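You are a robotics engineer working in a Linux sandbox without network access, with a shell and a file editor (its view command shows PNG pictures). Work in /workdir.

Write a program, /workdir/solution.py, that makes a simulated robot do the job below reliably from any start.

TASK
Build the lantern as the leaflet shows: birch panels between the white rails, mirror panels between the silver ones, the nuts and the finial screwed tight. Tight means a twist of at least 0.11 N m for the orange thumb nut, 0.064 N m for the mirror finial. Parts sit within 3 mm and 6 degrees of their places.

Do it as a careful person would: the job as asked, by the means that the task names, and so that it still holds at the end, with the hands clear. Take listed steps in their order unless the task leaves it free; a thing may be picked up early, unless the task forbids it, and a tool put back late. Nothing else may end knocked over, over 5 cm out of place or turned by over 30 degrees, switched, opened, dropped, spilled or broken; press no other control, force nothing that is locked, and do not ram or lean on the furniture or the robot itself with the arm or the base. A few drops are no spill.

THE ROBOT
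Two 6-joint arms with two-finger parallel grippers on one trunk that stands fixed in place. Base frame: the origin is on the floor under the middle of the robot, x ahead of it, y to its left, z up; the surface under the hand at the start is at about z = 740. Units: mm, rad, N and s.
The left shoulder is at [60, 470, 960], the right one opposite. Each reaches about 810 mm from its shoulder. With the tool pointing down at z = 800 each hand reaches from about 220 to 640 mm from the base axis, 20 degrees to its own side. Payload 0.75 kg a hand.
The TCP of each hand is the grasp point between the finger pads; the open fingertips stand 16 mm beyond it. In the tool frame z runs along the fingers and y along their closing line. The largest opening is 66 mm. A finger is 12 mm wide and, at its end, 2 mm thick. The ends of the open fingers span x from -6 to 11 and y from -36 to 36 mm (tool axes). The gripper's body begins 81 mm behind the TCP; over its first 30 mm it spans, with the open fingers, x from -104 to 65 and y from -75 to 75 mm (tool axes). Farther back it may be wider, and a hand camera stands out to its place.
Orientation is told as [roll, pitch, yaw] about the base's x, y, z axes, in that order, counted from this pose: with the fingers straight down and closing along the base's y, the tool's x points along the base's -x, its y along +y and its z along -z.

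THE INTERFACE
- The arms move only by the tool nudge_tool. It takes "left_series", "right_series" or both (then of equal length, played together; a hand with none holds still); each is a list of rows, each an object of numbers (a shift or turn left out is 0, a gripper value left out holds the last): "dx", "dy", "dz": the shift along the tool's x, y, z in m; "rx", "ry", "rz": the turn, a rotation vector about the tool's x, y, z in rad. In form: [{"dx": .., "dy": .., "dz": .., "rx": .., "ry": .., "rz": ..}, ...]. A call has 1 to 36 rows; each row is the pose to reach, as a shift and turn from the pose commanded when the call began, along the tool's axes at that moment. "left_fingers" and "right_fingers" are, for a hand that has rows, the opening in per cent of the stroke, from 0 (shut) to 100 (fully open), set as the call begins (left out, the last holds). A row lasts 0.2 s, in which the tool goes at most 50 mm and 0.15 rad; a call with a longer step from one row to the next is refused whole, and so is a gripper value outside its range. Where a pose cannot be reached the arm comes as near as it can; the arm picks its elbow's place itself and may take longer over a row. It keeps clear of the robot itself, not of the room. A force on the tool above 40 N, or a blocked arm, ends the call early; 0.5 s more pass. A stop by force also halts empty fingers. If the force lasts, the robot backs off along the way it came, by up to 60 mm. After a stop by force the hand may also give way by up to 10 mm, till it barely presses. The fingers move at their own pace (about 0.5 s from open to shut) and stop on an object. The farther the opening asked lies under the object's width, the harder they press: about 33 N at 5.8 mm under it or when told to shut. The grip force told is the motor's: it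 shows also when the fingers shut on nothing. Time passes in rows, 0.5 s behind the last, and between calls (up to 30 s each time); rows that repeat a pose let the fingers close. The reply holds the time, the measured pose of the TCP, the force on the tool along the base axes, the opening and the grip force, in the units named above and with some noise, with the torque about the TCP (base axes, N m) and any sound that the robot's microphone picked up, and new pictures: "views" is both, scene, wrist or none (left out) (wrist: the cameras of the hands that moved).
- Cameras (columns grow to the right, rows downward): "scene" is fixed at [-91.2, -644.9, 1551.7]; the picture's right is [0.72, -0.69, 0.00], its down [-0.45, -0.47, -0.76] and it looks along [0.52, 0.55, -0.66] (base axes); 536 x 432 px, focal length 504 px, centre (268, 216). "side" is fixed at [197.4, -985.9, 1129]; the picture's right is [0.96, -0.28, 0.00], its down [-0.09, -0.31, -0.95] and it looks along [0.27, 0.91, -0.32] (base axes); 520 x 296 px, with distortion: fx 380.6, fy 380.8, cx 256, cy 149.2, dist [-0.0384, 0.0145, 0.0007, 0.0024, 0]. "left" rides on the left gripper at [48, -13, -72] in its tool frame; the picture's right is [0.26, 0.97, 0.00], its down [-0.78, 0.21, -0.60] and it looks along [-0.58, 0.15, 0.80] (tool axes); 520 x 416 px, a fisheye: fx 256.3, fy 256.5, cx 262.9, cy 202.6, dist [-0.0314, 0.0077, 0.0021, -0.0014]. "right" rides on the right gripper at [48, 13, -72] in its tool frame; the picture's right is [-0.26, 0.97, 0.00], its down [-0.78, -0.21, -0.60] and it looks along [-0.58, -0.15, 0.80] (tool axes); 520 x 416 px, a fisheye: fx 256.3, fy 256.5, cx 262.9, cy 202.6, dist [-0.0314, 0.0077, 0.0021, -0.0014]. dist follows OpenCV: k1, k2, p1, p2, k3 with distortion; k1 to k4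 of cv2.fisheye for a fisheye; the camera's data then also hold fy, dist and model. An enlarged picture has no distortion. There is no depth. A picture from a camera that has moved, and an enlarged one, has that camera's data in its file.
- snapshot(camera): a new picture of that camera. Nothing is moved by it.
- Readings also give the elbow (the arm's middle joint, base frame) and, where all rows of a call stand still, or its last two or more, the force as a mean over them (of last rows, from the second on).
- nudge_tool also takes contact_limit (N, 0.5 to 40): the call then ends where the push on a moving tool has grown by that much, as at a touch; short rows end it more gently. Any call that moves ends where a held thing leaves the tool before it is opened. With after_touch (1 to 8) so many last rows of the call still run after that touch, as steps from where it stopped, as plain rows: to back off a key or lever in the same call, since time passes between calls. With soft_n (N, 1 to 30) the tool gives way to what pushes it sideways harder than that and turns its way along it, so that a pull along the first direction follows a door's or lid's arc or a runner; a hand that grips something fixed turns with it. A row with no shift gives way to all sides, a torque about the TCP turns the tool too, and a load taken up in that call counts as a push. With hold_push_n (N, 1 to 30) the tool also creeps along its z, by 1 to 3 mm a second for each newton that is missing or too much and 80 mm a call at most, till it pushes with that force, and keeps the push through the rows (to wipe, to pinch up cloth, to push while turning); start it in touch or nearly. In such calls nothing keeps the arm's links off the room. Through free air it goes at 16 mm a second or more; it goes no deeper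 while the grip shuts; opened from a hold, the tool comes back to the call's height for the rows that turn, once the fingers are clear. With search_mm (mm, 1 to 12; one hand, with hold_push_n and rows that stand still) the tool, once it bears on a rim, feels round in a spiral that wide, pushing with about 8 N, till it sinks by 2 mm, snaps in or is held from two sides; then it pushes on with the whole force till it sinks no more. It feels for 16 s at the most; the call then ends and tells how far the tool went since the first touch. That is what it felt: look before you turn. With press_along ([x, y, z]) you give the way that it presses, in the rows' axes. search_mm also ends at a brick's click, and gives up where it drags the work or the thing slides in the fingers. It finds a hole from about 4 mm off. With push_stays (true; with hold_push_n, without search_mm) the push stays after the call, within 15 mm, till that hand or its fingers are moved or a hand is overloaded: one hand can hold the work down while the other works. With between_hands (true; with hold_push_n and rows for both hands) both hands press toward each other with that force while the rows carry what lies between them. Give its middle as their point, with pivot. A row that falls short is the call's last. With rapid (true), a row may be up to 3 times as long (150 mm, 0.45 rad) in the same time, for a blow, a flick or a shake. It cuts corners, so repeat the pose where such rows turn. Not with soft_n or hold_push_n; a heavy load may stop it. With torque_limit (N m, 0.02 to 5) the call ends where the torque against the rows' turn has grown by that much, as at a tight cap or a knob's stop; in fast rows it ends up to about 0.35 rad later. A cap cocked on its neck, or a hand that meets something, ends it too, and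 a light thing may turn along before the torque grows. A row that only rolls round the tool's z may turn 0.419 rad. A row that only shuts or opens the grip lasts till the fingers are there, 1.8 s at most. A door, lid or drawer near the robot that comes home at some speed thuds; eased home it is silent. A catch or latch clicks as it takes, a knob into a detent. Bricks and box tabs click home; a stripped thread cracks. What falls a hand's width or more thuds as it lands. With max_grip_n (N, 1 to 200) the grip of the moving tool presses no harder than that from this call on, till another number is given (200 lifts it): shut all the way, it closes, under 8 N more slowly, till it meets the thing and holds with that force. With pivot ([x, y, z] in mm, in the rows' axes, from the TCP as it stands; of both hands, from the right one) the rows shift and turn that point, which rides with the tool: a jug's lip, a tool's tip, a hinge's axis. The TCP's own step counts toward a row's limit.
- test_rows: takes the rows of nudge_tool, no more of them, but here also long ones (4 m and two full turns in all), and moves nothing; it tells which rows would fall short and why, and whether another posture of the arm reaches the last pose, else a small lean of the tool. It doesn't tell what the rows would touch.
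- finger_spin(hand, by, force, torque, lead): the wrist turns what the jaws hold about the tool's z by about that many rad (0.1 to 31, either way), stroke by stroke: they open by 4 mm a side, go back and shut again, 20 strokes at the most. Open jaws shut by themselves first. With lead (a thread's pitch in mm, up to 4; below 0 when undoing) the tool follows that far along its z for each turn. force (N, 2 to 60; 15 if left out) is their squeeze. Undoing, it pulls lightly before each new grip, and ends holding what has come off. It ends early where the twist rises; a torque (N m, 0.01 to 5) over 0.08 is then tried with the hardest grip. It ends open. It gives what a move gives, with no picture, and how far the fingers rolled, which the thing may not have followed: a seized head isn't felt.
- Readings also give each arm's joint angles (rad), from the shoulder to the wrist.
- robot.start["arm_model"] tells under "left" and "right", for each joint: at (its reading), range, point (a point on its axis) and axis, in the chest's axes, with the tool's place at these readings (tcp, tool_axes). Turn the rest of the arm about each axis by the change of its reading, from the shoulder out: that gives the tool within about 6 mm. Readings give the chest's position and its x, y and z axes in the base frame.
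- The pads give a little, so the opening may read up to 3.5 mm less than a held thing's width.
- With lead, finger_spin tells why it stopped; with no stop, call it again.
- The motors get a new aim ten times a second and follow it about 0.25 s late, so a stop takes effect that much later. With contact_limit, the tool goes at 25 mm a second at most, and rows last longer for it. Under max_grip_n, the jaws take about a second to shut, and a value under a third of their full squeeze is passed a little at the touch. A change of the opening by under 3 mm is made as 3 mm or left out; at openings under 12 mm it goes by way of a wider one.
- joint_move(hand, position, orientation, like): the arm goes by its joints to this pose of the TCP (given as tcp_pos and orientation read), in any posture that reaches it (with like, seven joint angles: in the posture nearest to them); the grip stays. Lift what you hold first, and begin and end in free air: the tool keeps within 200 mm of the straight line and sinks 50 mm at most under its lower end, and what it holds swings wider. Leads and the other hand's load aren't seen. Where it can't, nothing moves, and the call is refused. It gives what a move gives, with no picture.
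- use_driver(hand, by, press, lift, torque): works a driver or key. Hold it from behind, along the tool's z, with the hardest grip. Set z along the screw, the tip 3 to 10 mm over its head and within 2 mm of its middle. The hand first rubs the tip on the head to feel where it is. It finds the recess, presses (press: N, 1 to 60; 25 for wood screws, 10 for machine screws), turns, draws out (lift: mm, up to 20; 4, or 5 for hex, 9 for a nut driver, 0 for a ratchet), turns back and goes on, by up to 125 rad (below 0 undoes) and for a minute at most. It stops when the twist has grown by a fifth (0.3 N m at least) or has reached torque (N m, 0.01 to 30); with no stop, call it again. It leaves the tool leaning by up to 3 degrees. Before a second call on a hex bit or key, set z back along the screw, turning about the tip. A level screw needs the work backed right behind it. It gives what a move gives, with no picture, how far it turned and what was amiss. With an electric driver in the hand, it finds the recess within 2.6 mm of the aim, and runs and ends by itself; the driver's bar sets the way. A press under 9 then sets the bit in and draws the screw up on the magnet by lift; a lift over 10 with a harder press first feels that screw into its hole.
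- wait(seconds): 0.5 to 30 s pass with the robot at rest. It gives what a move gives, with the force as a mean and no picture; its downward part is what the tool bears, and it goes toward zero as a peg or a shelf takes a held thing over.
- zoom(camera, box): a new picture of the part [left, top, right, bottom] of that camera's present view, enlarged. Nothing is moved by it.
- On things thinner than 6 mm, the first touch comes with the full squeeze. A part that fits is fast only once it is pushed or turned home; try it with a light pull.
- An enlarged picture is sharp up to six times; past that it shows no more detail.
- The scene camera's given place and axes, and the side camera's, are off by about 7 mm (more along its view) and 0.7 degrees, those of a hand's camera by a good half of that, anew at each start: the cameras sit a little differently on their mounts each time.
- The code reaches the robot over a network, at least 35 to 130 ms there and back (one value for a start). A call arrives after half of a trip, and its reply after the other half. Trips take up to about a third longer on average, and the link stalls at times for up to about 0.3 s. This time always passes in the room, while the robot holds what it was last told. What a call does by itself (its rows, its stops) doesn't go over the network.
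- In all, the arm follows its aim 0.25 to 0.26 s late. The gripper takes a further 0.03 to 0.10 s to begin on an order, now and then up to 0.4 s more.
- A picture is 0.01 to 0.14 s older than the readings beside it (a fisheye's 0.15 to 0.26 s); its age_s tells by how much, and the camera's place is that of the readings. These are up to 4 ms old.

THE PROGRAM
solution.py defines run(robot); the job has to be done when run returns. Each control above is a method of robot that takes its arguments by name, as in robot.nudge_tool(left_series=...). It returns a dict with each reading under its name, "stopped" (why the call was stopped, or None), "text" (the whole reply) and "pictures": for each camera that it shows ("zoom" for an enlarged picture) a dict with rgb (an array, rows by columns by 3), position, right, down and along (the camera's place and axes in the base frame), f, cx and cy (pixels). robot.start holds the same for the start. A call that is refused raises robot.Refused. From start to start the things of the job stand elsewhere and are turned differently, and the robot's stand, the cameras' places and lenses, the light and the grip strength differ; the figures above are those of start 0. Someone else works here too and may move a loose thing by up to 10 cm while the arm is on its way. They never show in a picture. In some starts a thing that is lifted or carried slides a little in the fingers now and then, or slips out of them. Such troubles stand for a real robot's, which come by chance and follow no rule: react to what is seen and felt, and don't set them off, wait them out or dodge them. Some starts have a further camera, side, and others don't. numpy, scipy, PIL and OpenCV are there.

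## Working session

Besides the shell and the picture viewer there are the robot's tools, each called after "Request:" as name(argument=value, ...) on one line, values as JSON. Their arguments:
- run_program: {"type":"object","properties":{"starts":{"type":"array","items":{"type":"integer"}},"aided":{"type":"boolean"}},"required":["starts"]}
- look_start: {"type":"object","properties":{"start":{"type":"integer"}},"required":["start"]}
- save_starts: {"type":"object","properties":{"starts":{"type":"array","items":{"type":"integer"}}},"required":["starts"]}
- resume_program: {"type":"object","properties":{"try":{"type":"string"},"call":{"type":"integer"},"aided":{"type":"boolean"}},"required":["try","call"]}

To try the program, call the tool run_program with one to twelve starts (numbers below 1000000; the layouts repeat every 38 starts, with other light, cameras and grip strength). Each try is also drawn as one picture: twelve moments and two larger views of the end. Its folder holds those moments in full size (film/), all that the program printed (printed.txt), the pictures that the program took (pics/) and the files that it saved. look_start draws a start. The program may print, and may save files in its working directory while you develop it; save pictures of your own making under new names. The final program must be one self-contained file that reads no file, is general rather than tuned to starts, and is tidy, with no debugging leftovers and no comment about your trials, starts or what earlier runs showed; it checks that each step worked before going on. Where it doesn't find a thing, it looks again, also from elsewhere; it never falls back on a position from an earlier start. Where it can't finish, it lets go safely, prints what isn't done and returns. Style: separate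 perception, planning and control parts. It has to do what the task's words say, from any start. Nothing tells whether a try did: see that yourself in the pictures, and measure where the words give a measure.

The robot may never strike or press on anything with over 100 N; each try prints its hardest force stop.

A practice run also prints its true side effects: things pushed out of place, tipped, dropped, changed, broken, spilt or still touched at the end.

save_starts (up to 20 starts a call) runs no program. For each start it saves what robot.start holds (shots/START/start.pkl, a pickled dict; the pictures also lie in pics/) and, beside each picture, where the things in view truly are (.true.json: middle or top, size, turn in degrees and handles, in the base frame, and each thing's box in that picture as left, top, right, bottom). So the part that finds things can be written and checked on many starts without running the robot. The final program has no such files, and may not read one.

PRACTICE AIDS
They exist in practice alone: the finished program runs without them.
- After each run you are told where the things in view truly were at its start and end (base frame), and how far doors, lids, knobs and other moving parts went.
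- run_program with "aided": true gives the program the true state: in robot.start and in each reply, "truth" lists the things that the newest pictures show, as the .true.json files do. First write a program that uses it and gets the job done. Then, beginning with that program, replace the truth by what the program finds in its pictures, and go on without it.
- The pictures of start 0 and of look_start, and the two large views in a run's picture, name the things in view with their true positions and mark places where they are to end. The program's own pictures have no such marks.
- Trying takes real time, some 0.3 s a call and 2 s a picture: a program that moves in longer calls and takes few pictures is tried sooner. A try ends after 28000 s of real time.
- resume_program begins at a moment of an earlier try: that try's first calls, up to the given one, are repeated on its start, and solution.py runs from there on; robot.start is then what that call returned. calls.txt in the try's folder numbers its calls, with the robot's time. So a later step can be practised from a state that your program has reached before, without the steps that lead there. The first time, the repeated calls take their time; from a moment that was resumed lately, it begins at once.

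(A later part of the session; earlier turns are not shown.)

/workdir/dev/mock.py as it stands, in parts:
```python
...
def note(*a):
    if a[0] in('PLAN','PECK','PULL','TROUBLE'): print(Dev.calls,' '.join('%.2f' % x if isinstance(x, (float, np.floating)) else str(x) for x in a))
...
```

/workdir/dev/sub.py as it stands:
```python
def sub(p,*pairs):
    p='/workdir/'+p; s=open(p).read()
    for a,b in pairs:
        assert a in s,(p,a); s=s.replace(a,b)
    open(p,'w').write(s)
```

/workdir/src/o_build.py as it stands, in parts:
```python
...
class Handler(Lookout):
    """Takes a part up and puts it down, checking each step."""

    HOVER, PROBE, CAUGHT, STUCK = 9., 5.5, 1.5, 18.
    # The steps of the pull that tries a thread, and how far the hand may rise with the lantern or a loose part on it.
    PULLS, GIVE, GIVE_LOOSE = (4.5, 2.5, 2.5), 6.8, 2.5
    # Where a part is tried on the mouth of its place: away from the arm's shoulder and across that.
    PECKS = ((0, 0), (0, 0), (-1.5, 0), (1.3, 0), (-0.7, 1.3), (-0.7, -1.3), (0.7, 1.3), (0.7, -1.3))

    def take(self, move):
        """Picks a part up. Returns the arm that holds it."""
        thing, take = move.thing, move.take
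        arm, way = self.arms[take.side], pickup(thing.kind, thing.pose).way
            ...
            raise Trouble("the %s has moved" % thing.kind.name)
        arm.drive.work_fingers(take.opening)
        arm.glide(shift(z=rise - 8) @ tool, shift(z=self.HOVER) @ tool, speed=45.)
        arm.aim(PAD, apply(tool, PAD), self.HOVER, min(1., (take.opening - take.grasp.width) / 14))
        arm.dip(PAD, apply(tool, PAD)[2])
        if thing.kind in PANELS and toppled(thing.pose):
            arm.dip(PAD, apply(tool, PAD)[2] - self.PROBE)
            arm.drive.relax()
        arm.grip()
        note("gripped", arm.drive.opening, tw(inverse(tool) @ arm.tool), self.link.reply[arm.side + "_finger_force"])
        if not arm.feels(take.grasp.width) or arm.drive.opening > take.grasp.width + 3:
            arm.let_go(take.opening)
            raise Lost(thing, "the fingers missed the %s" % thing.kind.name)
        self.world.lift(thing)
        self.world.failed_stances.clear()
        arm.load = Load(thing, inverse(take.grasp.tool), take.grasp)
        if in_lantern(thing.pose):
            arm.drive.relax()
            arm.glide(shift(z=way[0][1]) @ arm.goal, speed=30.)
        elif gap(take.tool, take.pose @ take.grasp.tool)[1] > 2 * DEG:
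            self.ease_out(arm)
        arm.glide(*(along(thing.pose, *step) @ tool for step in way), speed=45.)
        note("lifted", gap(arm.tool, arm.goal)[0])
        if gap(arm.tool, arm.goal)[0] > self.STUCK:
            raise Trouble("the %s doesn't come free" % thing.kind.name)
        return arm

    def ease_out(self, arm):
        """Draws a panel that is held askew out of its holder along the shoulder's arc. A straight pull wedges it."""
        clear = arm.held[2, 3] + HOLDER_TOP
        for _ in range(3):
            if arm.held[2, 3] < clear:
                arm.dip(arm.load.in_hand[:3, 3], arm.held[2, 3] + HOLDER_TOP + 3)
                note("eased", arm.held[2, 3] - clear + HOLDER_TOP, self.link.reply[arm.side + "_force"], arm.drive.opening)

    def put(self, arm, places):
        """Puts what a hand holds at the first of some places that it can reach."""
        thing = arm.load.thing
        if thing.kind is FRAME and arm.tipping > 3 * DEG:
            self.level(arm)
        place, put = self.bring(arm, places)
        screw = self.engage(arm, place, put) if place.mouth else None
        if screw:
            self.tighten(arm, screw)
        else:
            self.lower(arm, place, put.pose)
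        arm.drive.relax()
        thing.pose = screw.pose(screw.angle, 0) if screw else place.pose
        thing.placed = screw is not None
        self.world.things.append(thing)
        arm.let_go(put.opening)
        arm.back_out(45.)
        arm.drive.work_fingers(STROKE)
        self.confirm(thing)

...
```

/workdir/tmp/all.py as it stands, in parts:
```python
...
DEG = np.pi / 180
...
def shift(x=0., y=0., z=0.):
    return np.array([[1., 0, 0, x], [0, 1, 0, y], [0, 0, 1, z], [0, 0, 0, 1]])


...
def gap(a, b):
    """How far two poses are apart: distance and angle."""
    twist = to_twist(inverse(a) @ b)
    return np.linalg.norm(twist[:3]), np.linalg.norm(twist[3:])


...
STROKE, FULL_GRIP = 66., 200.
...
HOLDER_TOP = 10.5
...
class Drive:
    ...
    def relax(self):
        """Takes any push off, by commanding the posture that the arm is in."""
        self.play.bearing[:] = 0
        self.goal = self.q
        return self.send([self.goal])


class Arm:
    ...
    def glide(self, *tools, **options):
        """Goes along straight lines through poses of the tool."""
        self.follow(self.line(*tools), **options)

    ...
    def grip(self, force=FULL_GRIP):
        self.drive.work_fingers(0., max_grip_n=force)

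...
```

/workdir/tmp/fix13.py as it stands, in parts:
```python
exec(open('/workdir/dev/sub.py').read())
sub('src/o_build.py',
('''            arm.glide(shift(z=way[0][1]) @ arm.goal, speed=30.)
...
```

Request:
run_program(starts=[208,170,195])

```text
start 208: the program ran to its end; ended at 300 s after 215 calls; force stops 1, the hardest at 40 N; side effects: none; picture: runs/025_start208/film.png
truly, at the start (base frame, mm): battery candle middle [386.0, -187.0, 787.0], turned -62.0 degrees; silver post middle [415.0, 135.0, 797.0], turned -90.0 degrees; birch panel middle [570.0, 145.0, 797.0], turned -90.0 degrees; silver post middle [415.0, 215.0, 797.0], turned -90.0 degrees; mirror panel middle [655.0, 185.0, 797.0], turned -90.0 degrees; silver post middle [415.0, 295.0, 797.0], turned -90.0 degrees; birch panel middle [570.0, 235.0, 797.0], turned -90.0 degrees; silver post middle [475.0, 175.0, 797.0], turned -90.0 degrees; mirror panel middle [655.0, 275.0, 797.0], turned -90.0 degrees; silver post middle [475.0, 255.0, 797.0], turned -90.0 degrees; birch panel middle [570.0, 325.0, 797.0], turned -90.0 degrees; silver post middle [475.0, 335.0, 797.0], turned -90.0 degrees; mirror panel middle [655.0, 365.0, 797.0], turned -90.0 degrees; top frame middle [605.0, -336.0, 754.0], turned -90.0 degrees; lantern roof middle [589.0, -166.0, 774.0], turned -179.0 degrees; orange thumb nut middle [415.0, -255.0, 760.0], turned -90.0 degrees
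truly, at the end (base frame, mm): battery candle middle [383.0, -187.0, 787.0], turned -61.0 degrees; silver post middle [408.0, 135.0, 797.0], turned -89.0 degrees; birch panel middle [560.0, 147.0, 797.0], turned -89.0 degrees; silver post middle [407.0, 215.0, 797.0], turned -89.0 degrees; mirror panel middle [478.0, -13.0, 813.0], turned -89.0 degrees; silver post middle [406.0, 295.0, 797.0], turned -89.0 degrees; birch panel middle [559.0, 237.0, 797.0], turned -89.0 degrees; silver post middle [467.0, 176.0, 797.0], turned -89.0 degrees; mirror panel middle [566.0, -60.0, 813.0], turned -149.0 degrees; silver post middle [467.0, 256.0, 797.0], turned -89.0 degrees; birch panel middle [558.0, 327.0, 797.0], turned -89.0 degrees; silver post middle [466.0, 336.0, 797.0], turned -89.0 degrees; mirror panel middle [564.0, 35.0, 813.0], turned -29.0 degrees; top frame middle [604.0, -333.0, 754.0], turned -89.0 degrees; lantern roof middle [586.0, -164.0, 774.0], turned -178.0 degrees; orange thumb nut middle [413.0, -255.0, 760.0], turned -89.0 degrees
Setback: the mirror panel doesn't come free.
Setback: the left arm was stopped: stopped in row 4 (left hand): the force on the tool passed its limit at 40 N (the readings are from after the stop); the commanded pose is now the measured one.

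start 170: the program ran to its end; ended at 328 s after 235 calls; force stops 2, the hardest at 40 N; side effects: none; picture: runs/025_start170/film.png
truly, at the start (base frame, mm): battery candle middle [386.0, -187.0, 787.0], turned -62.0 degrees; silver post middle [415.0, 135.0, 797.0], turned -90.0 degrees; birch panel middle [570.0, 145.0, 797.0], turned -90.0 degrees; silver post middle [415.0, 215.0, 797.0], turned -90.0 degrees; mirror panel middle [655.0, 185.0, 797.0], turned -90.0 degrees; silver post middle [415.0, 295.0, 797.0], turned -90.0 degrees; birch panel middle [570.0, 235.0, 797.0], turned -90.0 degrees; silver post middle [475.0, 175.0, 797.0], turned -90.0 degrees; mirror panel middle [655.0, 275.0, 797.0], turned -90.0 degrees; silver post middle [475.0, 255.0, 797.0], turned -90.0 degrees; birch panel middle [570.0, 325.0, 797.0], turned -90.0 degrees; silver post middle [475.0, 335.0, 797.0], turned -90.0 degrees; mirror panel middle [655.0, 365.0, 797.0], turned -90.0 degrees; top frame middle [605.0, -336.0, 754.0], turned -90.0 degrees; lantern roof middle [589.0, -166.0, 774.0], turned -179.0 degrees; orange thumb nut middle [415.0, -255.0, 760.0], turned -90.0 degrees
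truly, at the end (base frame, mm): battery candle middle [381.0, -187.0, 787.0], turned -61.0 degrees; silver post middle [405.0, 136.0, 797.0], turned -89.0 degrees; birch panel middle [560.0, 148.0, 797.0], turned -89.0 degrees; silver post middle [404.0, 216.0, 797.0], turned -89.0 degrees; mirror panel middle [476.0, -14.0, 813.0], turned -89.0 degrees; silver post middle [402.0, 296.0, 797.0], turned -89.0 degrees; birch panel middle [558.0, 238.0, 797.0], turned -89.0 degrees; silver post middle [464.0, 177.0, 797.0], turned -89.0 degrees; mirror panel middle [564.0, -59.0, 813.0], turned -149.0 degrees; silver post middle [463.0, 257.0, 797.0], turned -89.0 degrees; birch panel middle [557.0, 328.0, 797.0], turned -89.0 degrees; silver post middle [462.0, 337.0, 797.0], turned -89.0 degrees; mirror panel middle [561.0, 36.0, 813.0], turned -29.0 degrees; top frame middle [603.0, -332.0, 754.0], turned -89.0 degrees; lantern roof middle [584.0, -162.0, 774.0], turned -178.0 degrees; orange thumb nut middle [412.0, -254.0, 760.0], turned -89.0 degrees
Setback: the left arm was stopped: stopped in row 4 (left hand): the force on the tool passed its limit at 40 N (the readings are from after the stop); the commanded pose is now the measured one.
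Setback: the mirror panel has moved.
Setback: the left arm was stopped: stopped in row 2 (left hand): the force on the tool passed its limit at 40 N (the readings are from after the stop); the commanded pose is now the measured one.

start 195: the program ran to its end; ended at 293 s after 205 calls; force stops 1, the hardest at 40 N; side effects: none; picture: runs/025_start195/film.png
truly, at the start (base frame, mm): battery candle middle [411.0, -150.0, 787.0], turned 163.0 degrees; silver post middle [415.0, 185.0, 797.0], turned -90.0 degrees; birch panel middle [570.0, 195.0, 797.0], turned -90.0 degrees; silver post middle [415.0, 265.0, 797.0], turned -90.0 degrees; mirror panel middle [655.0, 235.0, 797.0], turned -90.0 degrees; silver post middle [415.0, 345.0, 797.0], turned -90.0 degrees; birch panel middle [570.0, 285.0, 797.0], turned -90.0 degrees; silver post middle [475.0, 225.0, 797.0], turned -90.0 degrees; mirror panel middle [655.0, 325.0, 797.0], turned -90.0 degrees; silver post middle [475.0, 305.0, 797.0], turned -90.0 degrees; birch panel middle [570.0, 375.0, 797.0], turned -90.0 degrees; silver post middle [475.0, 385.0, 797.0], turned -90.0 degrees; mirror panel middle [655.0, 415.0, 797.0], turned -90.0 degrees; top frame middle [585.0, -382.0, 754.0], turned -60.0 degrees; lantern roof middle [616.0, -198.0, 774.0], turned 4.0 degrees; orange thumb nut middle [415.0, -205.0, 760.0], turned -90.0 degrees
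truly, at the end (base frame, mm): battery candle middle [408.0, -149.0, 787.0], turned 164.0 degrees; silver post middle [407.0, 186.0, 797.0], turned -89.0 degrees; birch panel middle [562.0, 198.0, 797.0], turned -89.0 degrees; silver post middle [406.0, 266.0, 797.0], turned -89.0 degrees; mirror panel middle [478.0, 36.0, 813.0], turned -89.0 degrees; silver post middle [405.0, 346.0, 797.0], turned -89.0 degrees; birch panel middle [561.0, 288.0, 797.0], turned -89.0 degrees; silver post middle [466.0, 226.0, 797.0], turned -89.0 degrees; mirror panel middle [564.0, 85.0, 813.0], turned -29.0 degrees; silver post middle [465.0, 306.0, 797.0], turned -89.0 degrees; birch panel middle [559.0, 378.0, 797.0], turned -89.0 degrees; silver post middle [464.0, 386.0, 797.0], turned -89.0 degrees; mirror panel middle [564.0, -11.0, 813.0], turned -149.0 degrees; top frame middle [584.0, -379.0, 754.0], turned -59.0 degrees; lantern roof middle [613.0, -195.0, 774.0], turned 5.0 degrees; orange thumb nut middle [412.0, -204.0, 760.0], turned -89.0 degrees
Setback: the mirror panel doesn't come free.
Setback: the left arm was stopped: stopped in row 4 (left hand): the force on the tool passed its limit at 40 N (the readings are from after the stop); the commanded pose is now the measured one.
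```

```bash
cd /workdir; for s in 208 170 195; do echo == $s; awk '$1>=63' runs/025_start$s/log.txt | cut -c1-130 | grep "PLAN\|grip\|eased\|lifted\|TROUBLE\|seen"; done
```

```text
== 208
  65   96.7 PLAN mirror panel left 3.90 40.00 True [56.4  0.  15.8] 0.00 0.00 82.00
  68  117.4 seen mirror panel 0.91 0.60 85 [-0.11 -0.02  0.26  0.08  0.08  0.75]
  77  126.3 gripped 4.00 [ 1.16 -0.94  1.27  0.48  0.34  0.14] 33.60
  78  127.7 eased 4.39 [13.1, 1.4, -6.5] 4.00
  79  129.1 eased 26.92 [2.2, -0.2, -4.5] 3.90
  80  130.4 lifted 0.80
 104  159.2 PLAN mirror panel left 6.65 40.00 False [-28.2   48.84  15.8 ] 0.00 0.00 75.00
 107  167.2 seen mirror panel 0.90 0.64 90 [ 1.35  0.32 -0.06  0.06  0.17  1.39]
 114  174.2 gripped 4.60 [ 0.02 -0.97 -1.97  0.29  0.31  0.61] 33.20
 115  175.6 eased 0.37 [12.8, -1.2, -10.3] 4.40
 116  176.9 eased 0.58 [18.7, -2.9, -15.3] 4.20
 117  178.3 eased 0.85 [19.1, -4.7, -18.5] 4.20
 118  179.7 lifted 30.67
 118  179.7 TROUBLE the mirror panel doesn't come free
 140  208.3 PLAN mirror panel right 1.71 30.00 True [-28.2  -48.84  15.8 ] 0.00 0.00 75.00
 152  222.9 gripped 3.90 [ 0.95  0.16  2.73 -0.07  0.79 -0.44] 32.80
 155  228.6 lifted 2.68
 174  250.1 PLAN mirror panel left 3.58 40.00 True [-28.2   48.84  15.8 ] 0.00 0.00 75.00
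 177  255.1 seen mirror panel 0.89 0.45 88 [3.33 0.07 0.78 0.08 0.1  1.54]
 184  262.2 gripped 5.00 [-1.71  0.4  -0.78  0.58  0.64 -0.07] 33.40
 185  263.5 eased -0.09 [17.2, -5.4, -8.8] 4.50
 186  264.9 eased 0.20 [35.1, -8.8, -10.2] 4.30
 187  266.5 TROUBLE the left arm was stopped: stopped in row 4 (left hand): the force on the tool passed its limit at 40 N (the re
== 170
  65   98.6 PLAN mirror panel left 3.87 30.00 True [56.4  0.  15.8] 0.00 0.00 75.00
  68  118.4 seen mirror panel 0.85 0.59 97 [ 0.19 -1.82  1.46 -0.07  0.03  1.1 ]
  73  124.3 gripped 4.00 [ 0.83 -0.94  0.22  0.51  0.15 -0.09] 32.80
  74  125.7 eased 6.52 [13.0, 0.4, -4.8] 4.00
  75  127.1 eased 24.62 [10.0, 0.6, -2.8] 3.80
  76  128.5 lifted 1.53
  94  150.7 PLAN mirror panel left 3.85 30.00 True [56.4  0.  15.8] 0.00 0.00 75.00
  97  153.7 seen mirror panel 0.84 0.67 95 [-0.73 -2.29  2.79 -0.39  0.44  1.9 ]
 102  160.0 gripped 3.80 [ 3.1  -0.08  2.16 -0.23  1.32  0.35] 32.60
 105  165.8 lifted 1.81
 122  182.5 PLAN mirror panel left 6.66 40.00 False [-28.2   48.84  15.8 ] 0.00 0.00 75.00
 125  190.1 seen mirror panel 0.93 0.63 96 [ 1.25  1.82  1.06  0.1  -0.02  2.  ]
 130  196.0 gripped 4.60 [ 1.45 -1.58  0.43  0.71  0.26  0.15] 33.60
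 131  197.4 eased 0.08 [21.2, -2.4, -9.2] 4.40
 132  198.8 eased 0.05 [30.6, -3.3, -11.6] 4.20
 133  200.4 TROUBLE the left arm was stopped: stopped in row 4 (left hand): the force on the tool passed its limit at 40 N (the re
 156  229.9 PLAN mirror panel right 1.69 30.00 True [-28.2  -48.84  15.8 ] 0.00 0.00 75.00
 166  243.5 gripped 3.80 [-0.21 -0.11 -1.07 -0.31  0.27  0.04] 33.00
 169  249.3 lifted 1.06
 186  269.7 PLAN mirror panel left 3.51 40.00 True [-28.2   48.84  15.8 ] 0.00 0.00 75.00
 189  274.5 seen mirror panel 0.88 0.57 101 [ 7.9   0.12  0.99  0.08 -0.18  1.56]
 189  274.5 TROUBLE the mirror panel has moved
 193  279.4 PLAN mirror panel left 2.99 40.00 True [-28.2   48.84  15.8 ] 0.00 0.00 75.00
 196  282.7 seen mirror panel 0.84 0.28 93 [-1.19  0.38  1.35  0.02  0.01 -0.08]
 202  289.7 gripped 4.90 [-0.45 -0.07 -0.17  0.62  0.23 -0.14] 33.20
 203  291.1 eased 0.16 [16.5, -3.7, -8.2] 4.40
 204  292.4 eased 0.34 [27.1, -8.3, -12.6] 4.20
 205  293.8 eased 0.44 [32.9, -9.8, -18.0] 4.20
 206  294.6 TROUBLE the left arm was stopped: stopped in row 2 (left hand): the force on the tool passed its limit at 40 N (the re
== 195
  63   94.9 PLAN mirror panel left 2.51 30.00 True [56.4  0.  15.8] 0.00 0.00 75.00
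  66  115.7 seen mirror panel 0.91 0.58 97 [-0.36 -0.72  0.04 -0.13  0.12  0.97]
  71  121.5 gripped 4.40 [ 1.11 -1.31  0.62  0.93 -0.2   0.14] 33.00
  72  122.9 eased 0.48 [19.7, -0.4, -8.1] 4.20
  73  124.3 eased 0.85 [28.9, -2.4, -13.1] 4.00
  74  125.7 eased 1.24 [29.9, -3.3, -18.6] 4.00
  75  127.2 lifted 32.66
  75  127.2 TROUBLE the mirror panel doesn't come free
 100  156.0 PLAN mirror panel left 7.01 20.00 False [-28.2   48.84  15.8 ] 0.00 0.00 75.00
 103  163.7 seen mirror panel 0.83 0.33 103 [ 2.85 -0.24  0.14  0.19  0.05  0.88]
 109  170.7 gripped 4.40 [ 2.14 -1.35  1.47  1.52  0.3  -0.02] 32.70
 110  172.0 eased 8.42 [13.2, 0.7, -3.9] 4.40
 111  173.4 eased 22.78 [2.5, -0.6, -3.0] 4.00
 112  174.8 lifted 0.59
 133  202.1 PLAN mirror panel right 5.56 40.00 True [-28.2  -48.84  15.8 ] 0.00 0.00 89.00
 143  216.4 gripped 3.80 [ 1.55  0.54  0.01 -0.59  0.6  -0.07] 32.30
 146  222.1 lifted 1.52
 169  246.9 PLAN mirror panel left 2.58 30.00 True [-28.2   48.84  15.8 ] 0.00 0.00 75.00
 172  251.8 seen mirror panel 0.91 0.53 97 [ 2.89  0.21  0.15  0.07 -0.11  1.37]
 178  258.6 gripped 4.80 [-0.97 -0.46 -0.53  0.04  0.28  0.14] 32.70
 179  259.9 eased 0.62 [17.7, -4.1, -7.4] 4.40
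 180  261.3 eased 0.79 [12.3, -2.8, -13.0] 4.20
 181  262.8 TROUBLE the left arm was stopped: stopped in row 4 (left hand): the force on the tool passed its limit at 40 N (the re
```

```bash
cd /workdir; cat > tmp/fix14.py <<'E'
exec(open('/workdir/dev/sub.py').read())
import re
s=open('src/o_build.py').read()
a=s.index('    def ease_out'); b=s.index('    def put(self')
s=s[:a]+'''    def ease_out(self, arm, tool, askew):
        """Draws a panel that is held askew out of its holder, and only then grips it hard.

        A hard grip, or a pull to the side that the hand leans to, would wedge it there.
        """
        aside = 4 * askew / np.linalg.norm(askew)
        arm.drive.relax()
        arm.glide(shift(*aside / 3) @ tool, shift(*aside[:2], HOLDER_TOP + 8) @ tool, speed=25.)
        note("eased", (arm.tool - tool)[:3, 3] @ aside / 4, (arm.tool - tool)[2, 3], self.link.reply[arm.side + "_force"], arm.drive.opening, self.link.reply[arm.side + "_finger_force"])
        arm.grip()

'''+s[b:]
open('src/o_build.py','w').write(s)
sub('src/o_build.py',
('''        elif gap(take.tool, take.pose @ take.grasp.tool)[1] > 2 * DEG:
            self.ease_out(arm)
''','''        elif squarely:
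            pass
'''),
('''        elif squarely:
            pass
''','''        elif not squarely:
            self.ease_out(arm, tool, askew)
'''),
('''        arm.grip()
        note("gripped"''','''        askew = (take.tool - take.pose @ take.grasp.tool)[:3, 2]
        squarely = np.linalg.norm(askew) < 2 * DEG
        arm.grip(FULL_GRIP if squarely else self.LIGHT_GRIP)
        note("gripped"'''),
('arm.drive.opening > take.grasp.width + 3:','arm.drive.opening > take.grasp.width + (3 if squarely else 6):'),
('HOVER, PROBE, CAUGHT, STUCK = 9., 5.5, 1.5, 18.','HOVER, PROBE, CAUGHT, STUCK = 9., 5.5, 1.5, 18.\n    LIGHT_GRIP = 8.'),
('note("lifted", gap(arm.tool, arm.goal)[0])','note("lifted", gap(arm.tool, arm.goal)[0], arm.drive.opening, self.link.reply[arm.side + "_finger_force"])'))
E
python3 tmp/fix14.py; python3 dev/strip.py; sed -n 8,68p src/o_build.py; ./build.sh e17; OMP_NUM_THREADS=1 timeout 200 python3 dev/mock.py runs/025_start208/cp0065.pkl | tail -12
```

```text
unused []
undefined []
unused imports []
2830 lines; long:
    """Takes a part up and puts it down, checking each step."""

    HOVER, PROBE, CAUGHT, STUCK = 9., 5.5, 1.5, 18.
    LIGHT_GRIP = 8.
    # The steps of the pull that tries a thread, and how far the hand may rise with the lantern or a loose part on it.
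    PULLS, GIVE, GIVE_LOOSE = (4.5, 2.5, 2.5), 6.8, 2.5
    # Where a part is tried on the mouth of its place: away from the arm's shoulder and across that.
    PECKS = ((0, 0), (0, 0), (-1.5, 0), (1.3, 0), (-0.7, 1.3), (-0.7, -1.3), (0.7, 1.3), (0.7, -1.3))

    def take(self, move):
        """Picks a part up. Returns the arm that holds it."""
        thing, take = move.thing, move.take
        arm, way = self.arms[take.side], pickup(thing.kind, thing.pose).way
        rise = min(way[-1][1], 50.)
        thing.pose = take.pose
        self.world.failed_stances.append(take)
        self.go(arm, arm.readings(shift(z=rise) @ take.tool), [take.tool], opening=STROKE, exactly=True, rest=1)
        self.check_on(arm, thing)
        tool = thing.pose @ inverse(take.pose) @ take.tool
        if gap(tool, take.tool)[0] > 8 or gap(tool, take.tool)[1] > 25 * DEG:
            self.world.failed_stances.pop()
            raise Trouble("the %s has moved" % thing.kind.name)
        arm.drive.work_fingers(take.opening)
        arm.glide(shift(z=rise - 8) @ tool, shift(z=self.HOVER) @ tool, speed=45.)
        arm.aim(PAD, apply(tool, PAD), self.HOVER, min(1., (take.opening - take.grasp.width) / 14))
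        arm.dip(PAD, apply(tool, PAD)[2])
        if thing.kind in PANELS and toppled(thing.pose):
            arm.dip(PAD, apply(tool, PAD)[2] - self.PROBE)
            arm.drive.relax()
        askew = (take.tool - take.pose @ take.grasp.tool)[:3, 2]
        squarely = np.linalg.norm(askew) < 2 * DEG
        arm.grip(FULL_GRIP if squarely else self.LIGHT_GRIP)
        note("gripped", arm.drive.opening, tw(inverse(tool) @ arm.tool), self.link.reply[arm.side + "_finger_force"])
        if not arm.feels(take.grasp.width) or arm.drive.opening > take.grasp.width + (3 if squarely else 6):
            arm.let_go(take.opening)
            raise Lost(thing, "the fingers missed the %s" % thing.kind.name)
        self.world.lift(thing)
        self.world.failed_stances.clear()
        arm.load = Load(thing, inverse(take.grasp.tool), take.grasp)
        if in_lantern(thing.pose):
            arm.drive.relax()
            arm.glide(shift(z=way[0][1]) @ arm.goal, speed=30.)
        elif not squarely:
            self.ease_out(arm, tool, askew)
        arm.glide(*(along(thing.pose, *step) @ tool for step in way), speed=45.)
        note("lifted", gap(arm.tool, arm.goal)[0], arm.drive.opening, self.link.reply[arm.side + "_finger_force"])
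        if gap(arm.tool, arm.goal)[0] > self.STUCK:
            raise Trouble("the %s doesn't come free" % thing.kind.name)
        return arm

    def ease_out(self, arm, tool, askew):
        """Draws a panel that is held askew out of its holder, and only then grips it hard.

        A hard grip, or a pull to the side that the hand leans to, would wedge it there.
        """
        aside = 4 * askew / np.linalg.norm(askew)
        arm.drive.relax()
        arm.glide(shift(*aside / 3) @ tool, shift(*aside[:2], HOLDER_TOP + 8) @ tool, speed=25.)
        note("eased", (arm.tool - tool)[:3, 3] @ aside / 4, (arm.tool - tool)[2, 3], self.link.reply[arm.side + "_force"], arm.drive.opening, self.link.reply[arm.side + "_finger_force"])
        arm.grip()

42 PECK mirror panel (0.7, 1.3) [ 1.18 -0.82  0.62] [-0.5   0.11  0.11]
46 PECK mirror panel (0.7, -1.3) [-1.38 -0.36  0.62] [-0.5   0.11 -0.11]
Setback: the mirror panel doesn't go into its place.
48 TROUBLE the mirror panel doesn't go into its place
58 PECK mirror panel (0, 0) [ 0.4   1.75 -5.45] [-1.07  0.24 -0.  ]
64 PLAN mirror panel left 6.65 40.00 False [-28.2   48.84  15.8 ] 0.00 0.00 75.00
80 PECK mirror panel (0, 0) [ 0.29  1.85 -5.4 ] [-0.7  -0.87  0.  ]
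86 PLAN mirror panel right 1.73 30.00 True [-28.2  -48.84  15.8 ] 0.00 0.00 75.00
102 PECK mirror panel (0, 0) [-1.74  0.62 -5.46] [1.09 0.2  0.  ]
108 PLAN mirror panel left 3.58 40.00 True [-28.2   48.84  15.8 ] 0.00 0.00 75.00
125 PECK mirror panel (0, 0) [ 0.29  1.85 -5.4 ] [-0.7  -0.87  0.  ]
done 133
```

Request:
run_program(starts=[208,170,195])

```text
start 208: the program ran to its end; ended at 316 s after 226 calls; force stops 0; side effects: none; picture: runs/026_start208/film.png
truly, at the start (base frame, mm): battery candle middle [386.0, -187.0, 787.0], turned -62.0 degrees; silver post middle [415.0, 135.0, 797.0], turned -90.0 degrees; birch panel middle [570.0, 145.0, 797.0], turned -90.0 degrees; silver post middle [415.0, 215.0, 797.0], turned -90.0 degrees; mirror panel middle [655.0, 185.0, 797.0], turned -90.0 degrees; silver post middle [415.0, 295.0, 797.0], turned -90.0 degrees; birch panel middle [570.0, 235.0, 797.0], turned -90.0 degrees; silver post middle [475.0, 175.0, 797.0], turned -90.0 degrees; mirror panel middle [655.0, 275.0, 797.0], turned -90.0 degrees; silver post middle [475.0, 255.0, 797.0], turned -90.0 degrees; birch panel middle [570.0, 325.0, 797.0], turned -90.0 degrees; silver post middle [475.0, 335.0, 797.0], turned -90.0 degrees; mirror panel middle [655.0, 365.0, 797.0], turned -90.0 degrees; top frame middle [605.0, -336.0, 754.0], turned -90.0 degrees; lantern roof middle [589.0, -166.0, 774.0], turned -179.0 degrees; orange thumb nut middle [415.0, -255.0, 760.0], turned -90.0 degrees
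truly, at the end (base frame, mm): battery candle middle [386.0, -187.0, 787.0], turned -62.0 degrees; silver post middle [415.0, 135.0, 797.0], turned -90.0 degrees; birch panel middle [570.0, 145.0, 797.0], turned -90.0 degrees; silver post middle [415.0, 215.0, 797.0], turned -90.0 degrees; mirror panel middle [485.0, -15.0, 813.0], turned -90.0 degrees; silver post middle [415.0, 295.0, 797.0], turned -90.0 degrees; birch panel middle [570.0, 235.0, 797.0], turned -90.0 degrees; silver post middle [475.0, 175.0, 797.0], turned -90.0 degrees; mirror panel middle [570.0, -63.0, 813.0], turned -149.0 degrees; silver post middle [475.0, 255.0, 797.0], turned -90.0 degrees; birch panel middle [570.0, 325.0, 797.0], turned -90.0 degrees; silver post middle [475.0, 335.0, 797.0], turned -90.0 degrees; mirror panel middle [568.0, 34.0, 813.0], turned -30.0 degrees; top frame middle [605.0, -336.0, 754.0], turned -90.0 degrees; lantern roof middle [589.0, -166.0, 774.0], turned -179.0 degrees; orange thumb nut middle [415.0, -255.0, 760.0], turned -90.0 degrees

start 170: the program ran to its end; ended at 359 s after 245 calls; force stops 0; side effects: none; picture: runs/026_start170/film.png
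truly, at the start (base frame, mm): battery candle middle [386.0, -187.0, 787.0], turned -62.0 degrees; silver post middle [415.0, 135.0, 797.0], turned -90.0 degrees; birch panel middle [570.0, 145.0, 797.0], turned -90.0 degrees; silver post middle [415.0, 215.0, 797.0], turned -90.0 degrees; mirror panel middle [655.0, 185.0, 797.0], turned -90.0 degrees; silver post middle [415.0, 295.0, 797.0], turned -90.0 degrees; birch panel middle [570.0, 235.0, 797.0], turned -90.0 degrees; silver post middle [475.0, 175.0, 797.0], turned -90.0 degrees; mirror panel middle [655.0, 275.0, 797.0], turned -90.0 degrees; silver post middle [475.0, 255.0, 797.0], turned -90.0 degrees; birch panel middle [570.0, 325.0, 797.0], turned -90.0 degrees; silver post middle [475.0, 335.0, 797.0], turned -90.0 degrees; mirror panel middle [655.0, 365.0, 797.0], turned -90.0 degrees; top frame middle [605.0, -336.0, 754.0], turned -90.0 degrees; lantern roof middle [589.0, -166.0, 774.0], turned -179.0 degrees; orange thumb nut middle [415.0, -255.0, 760.0], turned -90.0 degrees
truly, at the end (base frame, mm): battery candle middle [386.0, -187.0, 787.0], turned -62.0 degrees; silver post middle [415.0, 135.0, 797.0], turned -90.0 degrees; birch panel middle [568.0, 145.0, 797.0], turned -90.0 degrees; silver post middle [415.0, 215.0, 797.0], turned -90.0 degrees; mirror panel middle [483.0, -14.0, 813.0], turned -91.0 degrees; silver post middle [415.0, 295.0, 797.0], turned -90.0 degrees; birch panel middle [570.0, 235.0, 797.0], turned -90.0 degrees; silver post middle [475.0, 175.0, 798.0], turned -90.0 degrees; mirror panel middle [569.0, -63.0, 813.0], turned -151.0 degrees; silver post middle [475.0, 255.0, 797.0], turned -90.0 degrees; birch panel middle [570.0, 325.0, 797.0],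 turned -90.0 degrees; silver post middle [475.0, 335.0, 797.0], turned -90.0 degrees; mirror panel middle [570.0, 32.0, 813.0], turned -31.0 degrees; top frame middle [605.0, -336.0, 754.0], turned -90.0 degrees; lantern roof middle [589.0, -166.0, 774.0], turned -179.0 degrees; orange thumb nut middle [415.0, -255.0, 760.0], turned -90.0 degrees
Setback: the left camera could not be calibrated.

start 195: the program ran to its end; ended at 281 s after 197 calls; force stops 0; side effects: none; picture: runs/026_start195/film.png
truly, at the start (base frame, mm): battery candle middle [411.0, -150.0, 787.0], turned 163.0 degrees; silver post middle [415.0, 185.0, 797.0], turned -90.0 degrees; birch panel middle [570.0, 195.0, 797.0], turned -90.0 degrees; silver post middle [415.0, 265.0, 797.0], turned -90.0 degrees; mirror panel middle [655.0, 235.0, 797.0], turned -90.0 degrees; silver post middle [415.0, 345.0, 797.0], turned -90.0 degrees; birch panel middle [570.0, 285.0, 797.0], turned -90.0 degrees; silver post middle [475.0, 225.0, 797.0], turned -90.0 degrees; mirror panel middle [655.0, 325.0, 797.0], turned -90.0 degrees; silver post middle [475.0, 305.0, 797.0], turned -90.0 degrees; birch panel middle [570.0, 375.0, 797.0], turned -90.0 degrees; silver post middle [475.0, 385.0, 797.0], turned -90.0 degrees; mirror panel middle [655.0, 415.0, 797.0], turned -90.0 degrees; top frame middle [585.0, -382.0, 754.0], turned -60.0 degrees; lantern roof middle [616.0, -198.0, 774.0], turned 4.0 degrees; orange thumb nut middle [415.0, -205.0, 760.0], turned -90.0 degrees
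truly, at the end (base frame, mm): battery candle middle [411.0, -150.0, 787.0], turned 163.0 degrees; silver post middle [415.0, 185.0, 797.0], turned -90.0 degrees; birch panel middle [570.0, 195.0, 797.0], turned -90.0 degrees; silver post middle [415.0, 265.0, 797.0], turned -90.0 degrees; mirror panel middle [484.0, 36.0, 813.0], turned -90.0 degrees; silver post middle [415.0, 345.0, 797.0], turned -90.0 degrees; birch panel middle [570.0, 285.0, 797.0], turned -90.0 degrees; silver post middle [475.0, 225.0, 797.0], turned -90.0 degrees; mirror panel middle [571.0, 82.0, 813.0], turned -30.0 degrees; silver post middle [475.0, 305.0, 797.0], turned -90.0 degrees; birch panel middle [570.0, 375.0, 797.0], turned -90.0 degrees; silver post middle [475.0, 385.0, 797.0], turned -90.0 degrees; mirror panel middle [570.0, -13.0, 813.0], turned -150.0 degrees; top frame middle [585.0, -382.0, 754.0], turned -60.0 degrees; lantern roof middle [616.0, -198.0, 774.0], turned 4.0 degrees; orange thumb nut middle [415.0, -205.0, 760.0], turned -90.0 degrees
```

```bash
cd /workdir; for s in 208 170 195; do echo == $s; cut -c1-130 runs/026_start$s/log.txt | grep "grip\|eased\|lifted\|TROUBLE\|held"; done; echo; awk '$1<=75' runs/026_start170/log.txt | cut -c1-150 | head -90; grep -n "def find_mount" -B22 -A26 src/*.py | cut -d- -f3- | head -90
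```

```text
== 208
  74  127.5 gripped 5.20 [ 0.05 -1.29 -0.29  0.29  0.15  0.42] 7.60
  76  130.1 eased 4.61 16.61 [2.8, 0.1, -4.5] 4.60 5.80
  78  132.7 lifted 1.21 3.90 32.80
  84  142.8 held mirror panel 0.71 180 [-0.3   4.07 -0.3 ] [2.53 0.06 0.42] [0.23 0.24 0.21]
 103  164.0 gripped 3.90 [-0.55 -0.07  0.25 -0.22  0.53 -0.01] 32.90
 106  169.6 lifted 1.14 3.90 33.10
 111  173.9 held mirror panel 0.69 183 [ 0.6  -4.88 -2.28] [1.15 0.59 0.38] [0.21 0.23 0.18]
 133  201.1 gripped 5.10 [ 2.26 -1.77  2.03  0.92  0.7   0.46] 8.40
 135  203.9 eased 3.26 17.61 [1.5, -0.7, -4.9] 4.60 6.60
 137  206.6 lifted 2.74 3.90 32.80
 143  216.5 held mirror panel 0.81 170 [0.7  0.75 2.67] [-0.87 -0.18  0.12] [0.1  0.27 0.17]
 167  243.0 gripped 3.90 [ 1.27  0.51 -0.05 -0.35  0.74  0.07] 32.80
 170  248.7 lifted 1.28 3.90 33.20
 176  258.0 held mirror panel 0.79 183 [ 1.57 -0.09  0.4 ] [-0.12 -0.35 -0.26] [0.14 0.16 0.16]
 204  287.1 gripped 5.30 [ 1.24 -0.88  0.09  0.23  0.63  0.24] 8.50
 206  289.9 eased 4.23 15.54 [13.1, -4.1, -1.3] 4.60 6.50
 208  292.0 lifted 0.99 3.90 33.30
 215  304.2 held mirror panel 0.75 174 [1.04 0.86 0.35] [-0.69 -0.13 -0.07] [0.1  0.23 0.13]
== 170
  40   69.9 TROUBLE the left camera could not be calibrated
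 116  195.9 gripped 4.90 [ 1.73 -2.19  1.74  1.23  0.36  0.14] 8.20
 118  199.2 eased 5.16 18.38 [7.3, -0.2, -3.9] 4.60 5.50
 120  201.9 lifted 1.33 3.80 32.90
 126  212.2 held mirror panel 0.66 182 [ 0.03  3.65 -0.83] [ 1.89 -0.15  1.28] [0.24 0.25 0.24]
 148  240.7 gripped 5.30 [ 1.31 -0.21  1.32  0.36  0.38 -0.37] 7.80
 150  243.3 eased 3.91 18.33 [0.7, -0.9, -4.3] 4.60 5.40
 152  245.9 lifted 0.63 3.80 33.10
 158  255.9 held mirror panel 0.77 175 [2.41 1.5  1.12] [-1.6   0.02 -0.45] [0.11 0.28 0.18]
 186  285.2 gripped 3.80 [-0.11  0.   -1.51 -0.17  0.16  0.27] 33.50
 189  290.9 lifted 1.61 3.80 32.70
 195  300.6 held mirror panel 0.79 182 [-0.32  0.55 -1.89] [ 0.27 -0.31 -0.26] [0.15 0.14 0.17]
 217  325.7 gripped 5.10 [ 1.59 -1.98  1.43  0.6   0.61  0.46] 8.10
 219  328.5 eased 5.43 20.68 [-0.2, -0.1, -4.4] 4.60 5.70
 221  331.1 lifted 1.84 3.80 33.10
 228  343.3 held mirror panel 0.84 176 [1.97 1.11 1.24] [-1.24 -0.2  -0.02] [0.11 0.27 0.14]
== 195
  73  122.1 gripped 5.20 [ 1.45 -0.29  2.53  0.69  0.3   0.24] 8.20
  75  124.8 eased 4.51 18.67 [1.2, -0.6, -5.1] 4.60 5.90
  77  126.9 lifted 0.81 3.80 33.40
  83  136.8 held mirror panel 0.66 187 [-0.22  2.76  3.3 ] [1.03 0.07 0.88] [0.23 0.26 0.22]
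 107  166.0 gripped 5.00 [ 1.63 -1.12  1.32  0.83  0.02  0.32] 8.10
 109  168.9 eased 4.74 18.71 [1.7, -0.3, -5.4] 4.60 6.20
 111  171.1 lifted 0.92 3.80 32.50
 117  181.1 held mirror panel 0.81 185 [-0.12 -0.76  0.42] [-0.57  0.07  0.01] [0.11 0.34 0.18]
 140  207.2 gripped 3.80 [ 0.51  0.36  0.16 -0.59  0.29 -0.2 ] 33.40
 143  212.9 lifted 1.84 3.80 32.80
 149  222.4 held mirror panel 0.79 182 [ 1.23  0.04 -0.36] [-0.09 -0.2  -0.11] [0.11 0.24 0.15]
 175  251.0 gripped 5.00 [ 1.22 -1.85  1.97  1.16  0.52  0.62] 8.40
 177  253.8 eased 2.81 14.05 [-2.5, 0.8, -3.4] 4.60 7.00
 179  256.5 lifted 1.01 3.80 33.10
 186  268.9 held mirror panel 0.83 183 [ 0.64 -0.32  1.75] [-0.52  0.   -0.25] [0.1  0.29 0.16]

   0    0.0 CHECKPOINT None cpu 1.23 wall 0.24
   5    8.6 travel right 3 3.44 True
   6    8.6 anchor right 0.88 487 [ 0.65 -0.95  2.85  0.24 -0.3  -0.06]
   7   11.7 travel right 4 6.50 True
   8   11.7 anchor right 0.87 512 [ 2.55  2.33  0.51  0.12 -0.06  0.14]
   9   14.8 travel right 3 4.95 True
  10   14.8 anchor right 0.92 510 [ 1.26 -1.65  0.36  0.1   0.05 -0.01]
  12   22.2 travel right 6 3.89 True
  13   22.2 anchor right 0.83 477 [ 0.07 -0.93  0.86  0.15 -0.13 -0.09]
  14   24.6 travel right 9 6.82 True
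  15   24.6 anchor right 0.87 489 [-0.17 -0.37  0.2   0.07 -0.01 -0.04]
  16   29.5 travel right 8 3.68 True
  17   29.5 anchor right 0.87 465 [-0.44 -0.51 -0.   -0.06  0.01  0.09]
  18   32.6 travel right 8 6.41 True
  19   32.6 anchor right 0.89 475 [-0.11 -0.19  0.28  0.01 -0.03  0.02]
  20   35.2 travel right 5 6.17 True
  25   43.1 travel left 3 10.94 True
  26   43.1 anchor left 0.17 479 [-4.69 -0.99  7.    0.27 -0.2  -0.1 ]
  27   46.2 travel left 3 4.57 True
  28   46.2 anchor left 0.22 496 [-5.54  9.2   0.12  0.23  0.44  0.22]
  29   49.7 travel left 6 2.78 True
  30   49.7 anchor left 0.20 445 [-31.21  -5.43   4.08   1.22   0.86  -1.2 ]
  32   57.0 travel left 9 4.98 True
  33   57.0 anchor left 0.14 469 [ 2.89 -5.93  2.42 -0.05  0.1  -0.19]
  34   59.6 travel left 8 10.58 True
  35   59.6 anchor left 0.18 488 [-8.8   1.68  1.64 -0.28  0.55 -0.13]
  36   64.5 travel left 9 63.45 True
  38   65.3 anchor left 0.18 451 [-22.5    9.34   6.84   1.82   1.16  -1.68]
  39   69.9 travel left 10 7.31 True
  40   69.9 anchor left 0.13 462 [ 0.01  3.04 -1.49  0.04  0.23  0.17]
  40   69.9 TROUBLE the left camera could not be calibrated
  44   74.3 CHECKPOINT None cpu 4.40 wall 166.67
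  49   81.5 travel right 3 17.67 True
  50   81.5 anchor right 0.89 487 [ 0.67 -1.35  4.34  0.56 -0.27  0.1 ]
  51   84.7 travel right 4 17.35 True
  52   84.7 anchor right 0.90 513 [ 1.28  2.6   0.27  0.1  -0.04  0.08]
  53   87.8 travel right 3 2.59 True
  54   87.8 anchor right 0.92 503 [ 1.76 -2.53  0.72  0.3  -0.01 -0.02]
  56   95.1 travel right 6 5.52 True
  57   95.1 anchor right 0.86 478 [ 0.34 -0.48  1.14  0.34 -0.01 -0.06]
  58   97.5 travel right 9 8.01 True
  59   97.5 anchor right 0.86 478 [-0.39  0.06 -0.04  0.12  0.   -0.02]
  60  102.4 travel right 8 3.83 True
  61  102.4 anchor right 0.86 459 [-0.61 -0.52 -0.07 -0.03  0.03  0.03]
  62  105.5 travel right 8 8.18 True
  63  105.5 anchor right 0.88 478 [-0.09 -1.46  0.39 -0.02 -0.03 -0.12]
  64  108.2 travel right 5 5.10 True
  69  115.9 travel left 3 8.34 True
  70  115.9 anchor left 0.86 474 [-1.58 -2.49 11.92  0.53 -1.06 -0.01]
  71  119.3 travel left 5 7.28 True
  72  119.3 anchor left 0.90 481 [-5.57  5.63 -0.02  0.61 -0.56  0.25]
  73  123.0 travel left 7 10.07 True
  74  123.0 anchor left 0.90 476 [-7.12 -7.54  3.19 -0.21  0.27 -0.31]
    evidence = np.zeros(2)
    for view, rod in itertools.product(views, range(6)):
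        edges = flanks(view.eye, **rod_outline(rod, ROD_TOPS[1] + 6, ROD_TOPS[0] - 2))
        edges = edges[view.sees(edges[:, :3])]
        if len(edges):
            appeal = Trace(view, np.eye(4), edges, np.zeros((6, 6)), 8.).appeal(2.)
            evidence[rod % 2] += appeal[:, appeal.shape[1] // 2].sum()
    return evidence[1] > evidence[0]


def white_sides(views):
    """The three sides with white rails: their flanks are light, the silver ones mirror the dark plate."""
    shades = [[], []]
    for view, side in itertools.product(views, range(6)):
        eye = apply(turn_z(-side * 60 * DEG), view.eye)
        face, out = (RAILS[1, 1], 1) if eye[0] > SLOT else (RAILS[0, 0], -1)
        if abs(eye[0] - face) > 0.3 * eye[2]:
            spots = box([face + 0.5 * out], np.linspace(-15, 15, 7), [(PLATE_TOP + RAIL_TOP) / 2])
            shades[side % 2] += list(view.colours(apply(turn_z(side * 60 * DEG), spots)).mean(1))
    return list(range(int(np.median(shades[1]) > np.median(shades[0])), 6, 2))


src/g_finding.py:99:def find_mount(side, pictures):
    """How a hand's camera sits, from the open fingers' outline in several of its pictures."""
    still = dict(pictures[0], rgb=np.mean([picture["rgb"] for picture in pictures], axis=0))
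    view = View(still, camera_mount(side), np.zeros((6, 6)))
    outline = Model([], [finger_edges(STROKE)])
    fits = [fit(outline, shift(z=depth), spread((4, 3, 3), 0.5), [view]) for depth in (-9, -3, 3, 9)]
    best = fit(outline, best_fit(fits).pose, spread(1.5, 0.5), [view])
    if best.match < 0.6:
        return None
    mount = inverse(best.pose) @ view.pose
    return mount, adjoint(mount).T @ best.information @ adjoint(mount)


def edge_maps(views, height, xs, ys):
    """The edges at a height, as the views agree on them: maps of their direction and of twice it."""
    maps, cover = np.zeros((4, len(xs), len(ys)), np.float32), 0.3
    for view in views:
        colours, valid = overhead(view, height, xs, ys)
        along_x, along_y = (cv2.Sobel(np.sqrt(colours), cv2.CV_32F, *order) / 10 for order in ((0, 1), (1, 0)))
        steepness = (view.eye[2] - height) / np.sqrt((xs[:, None] - view.eye[0]) ** 2 + (ys - view.eye[1]) ** 2 + 1e4)
        weight = (valid * np.minimum(steepness, 1.5) ** 2).astype(np.float32)
        xx, yy, xy = (np.einsum("ijk,ijk->ij", *pair) for pair in
                      ((along_x, along_x), (along_y, along_y), (along_x, along_y)))
        size = xx + yy + 0.25
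        maps[:2] += np.array([along_x @ [1, 1, 1], along_y @ [1, 1, 1]]) * (weight / np.sqrt(3 * size))
        maps[2:] += np.array([xx - yy, 2 * xy]) * (weight / size)
        cover = cover + weight
```

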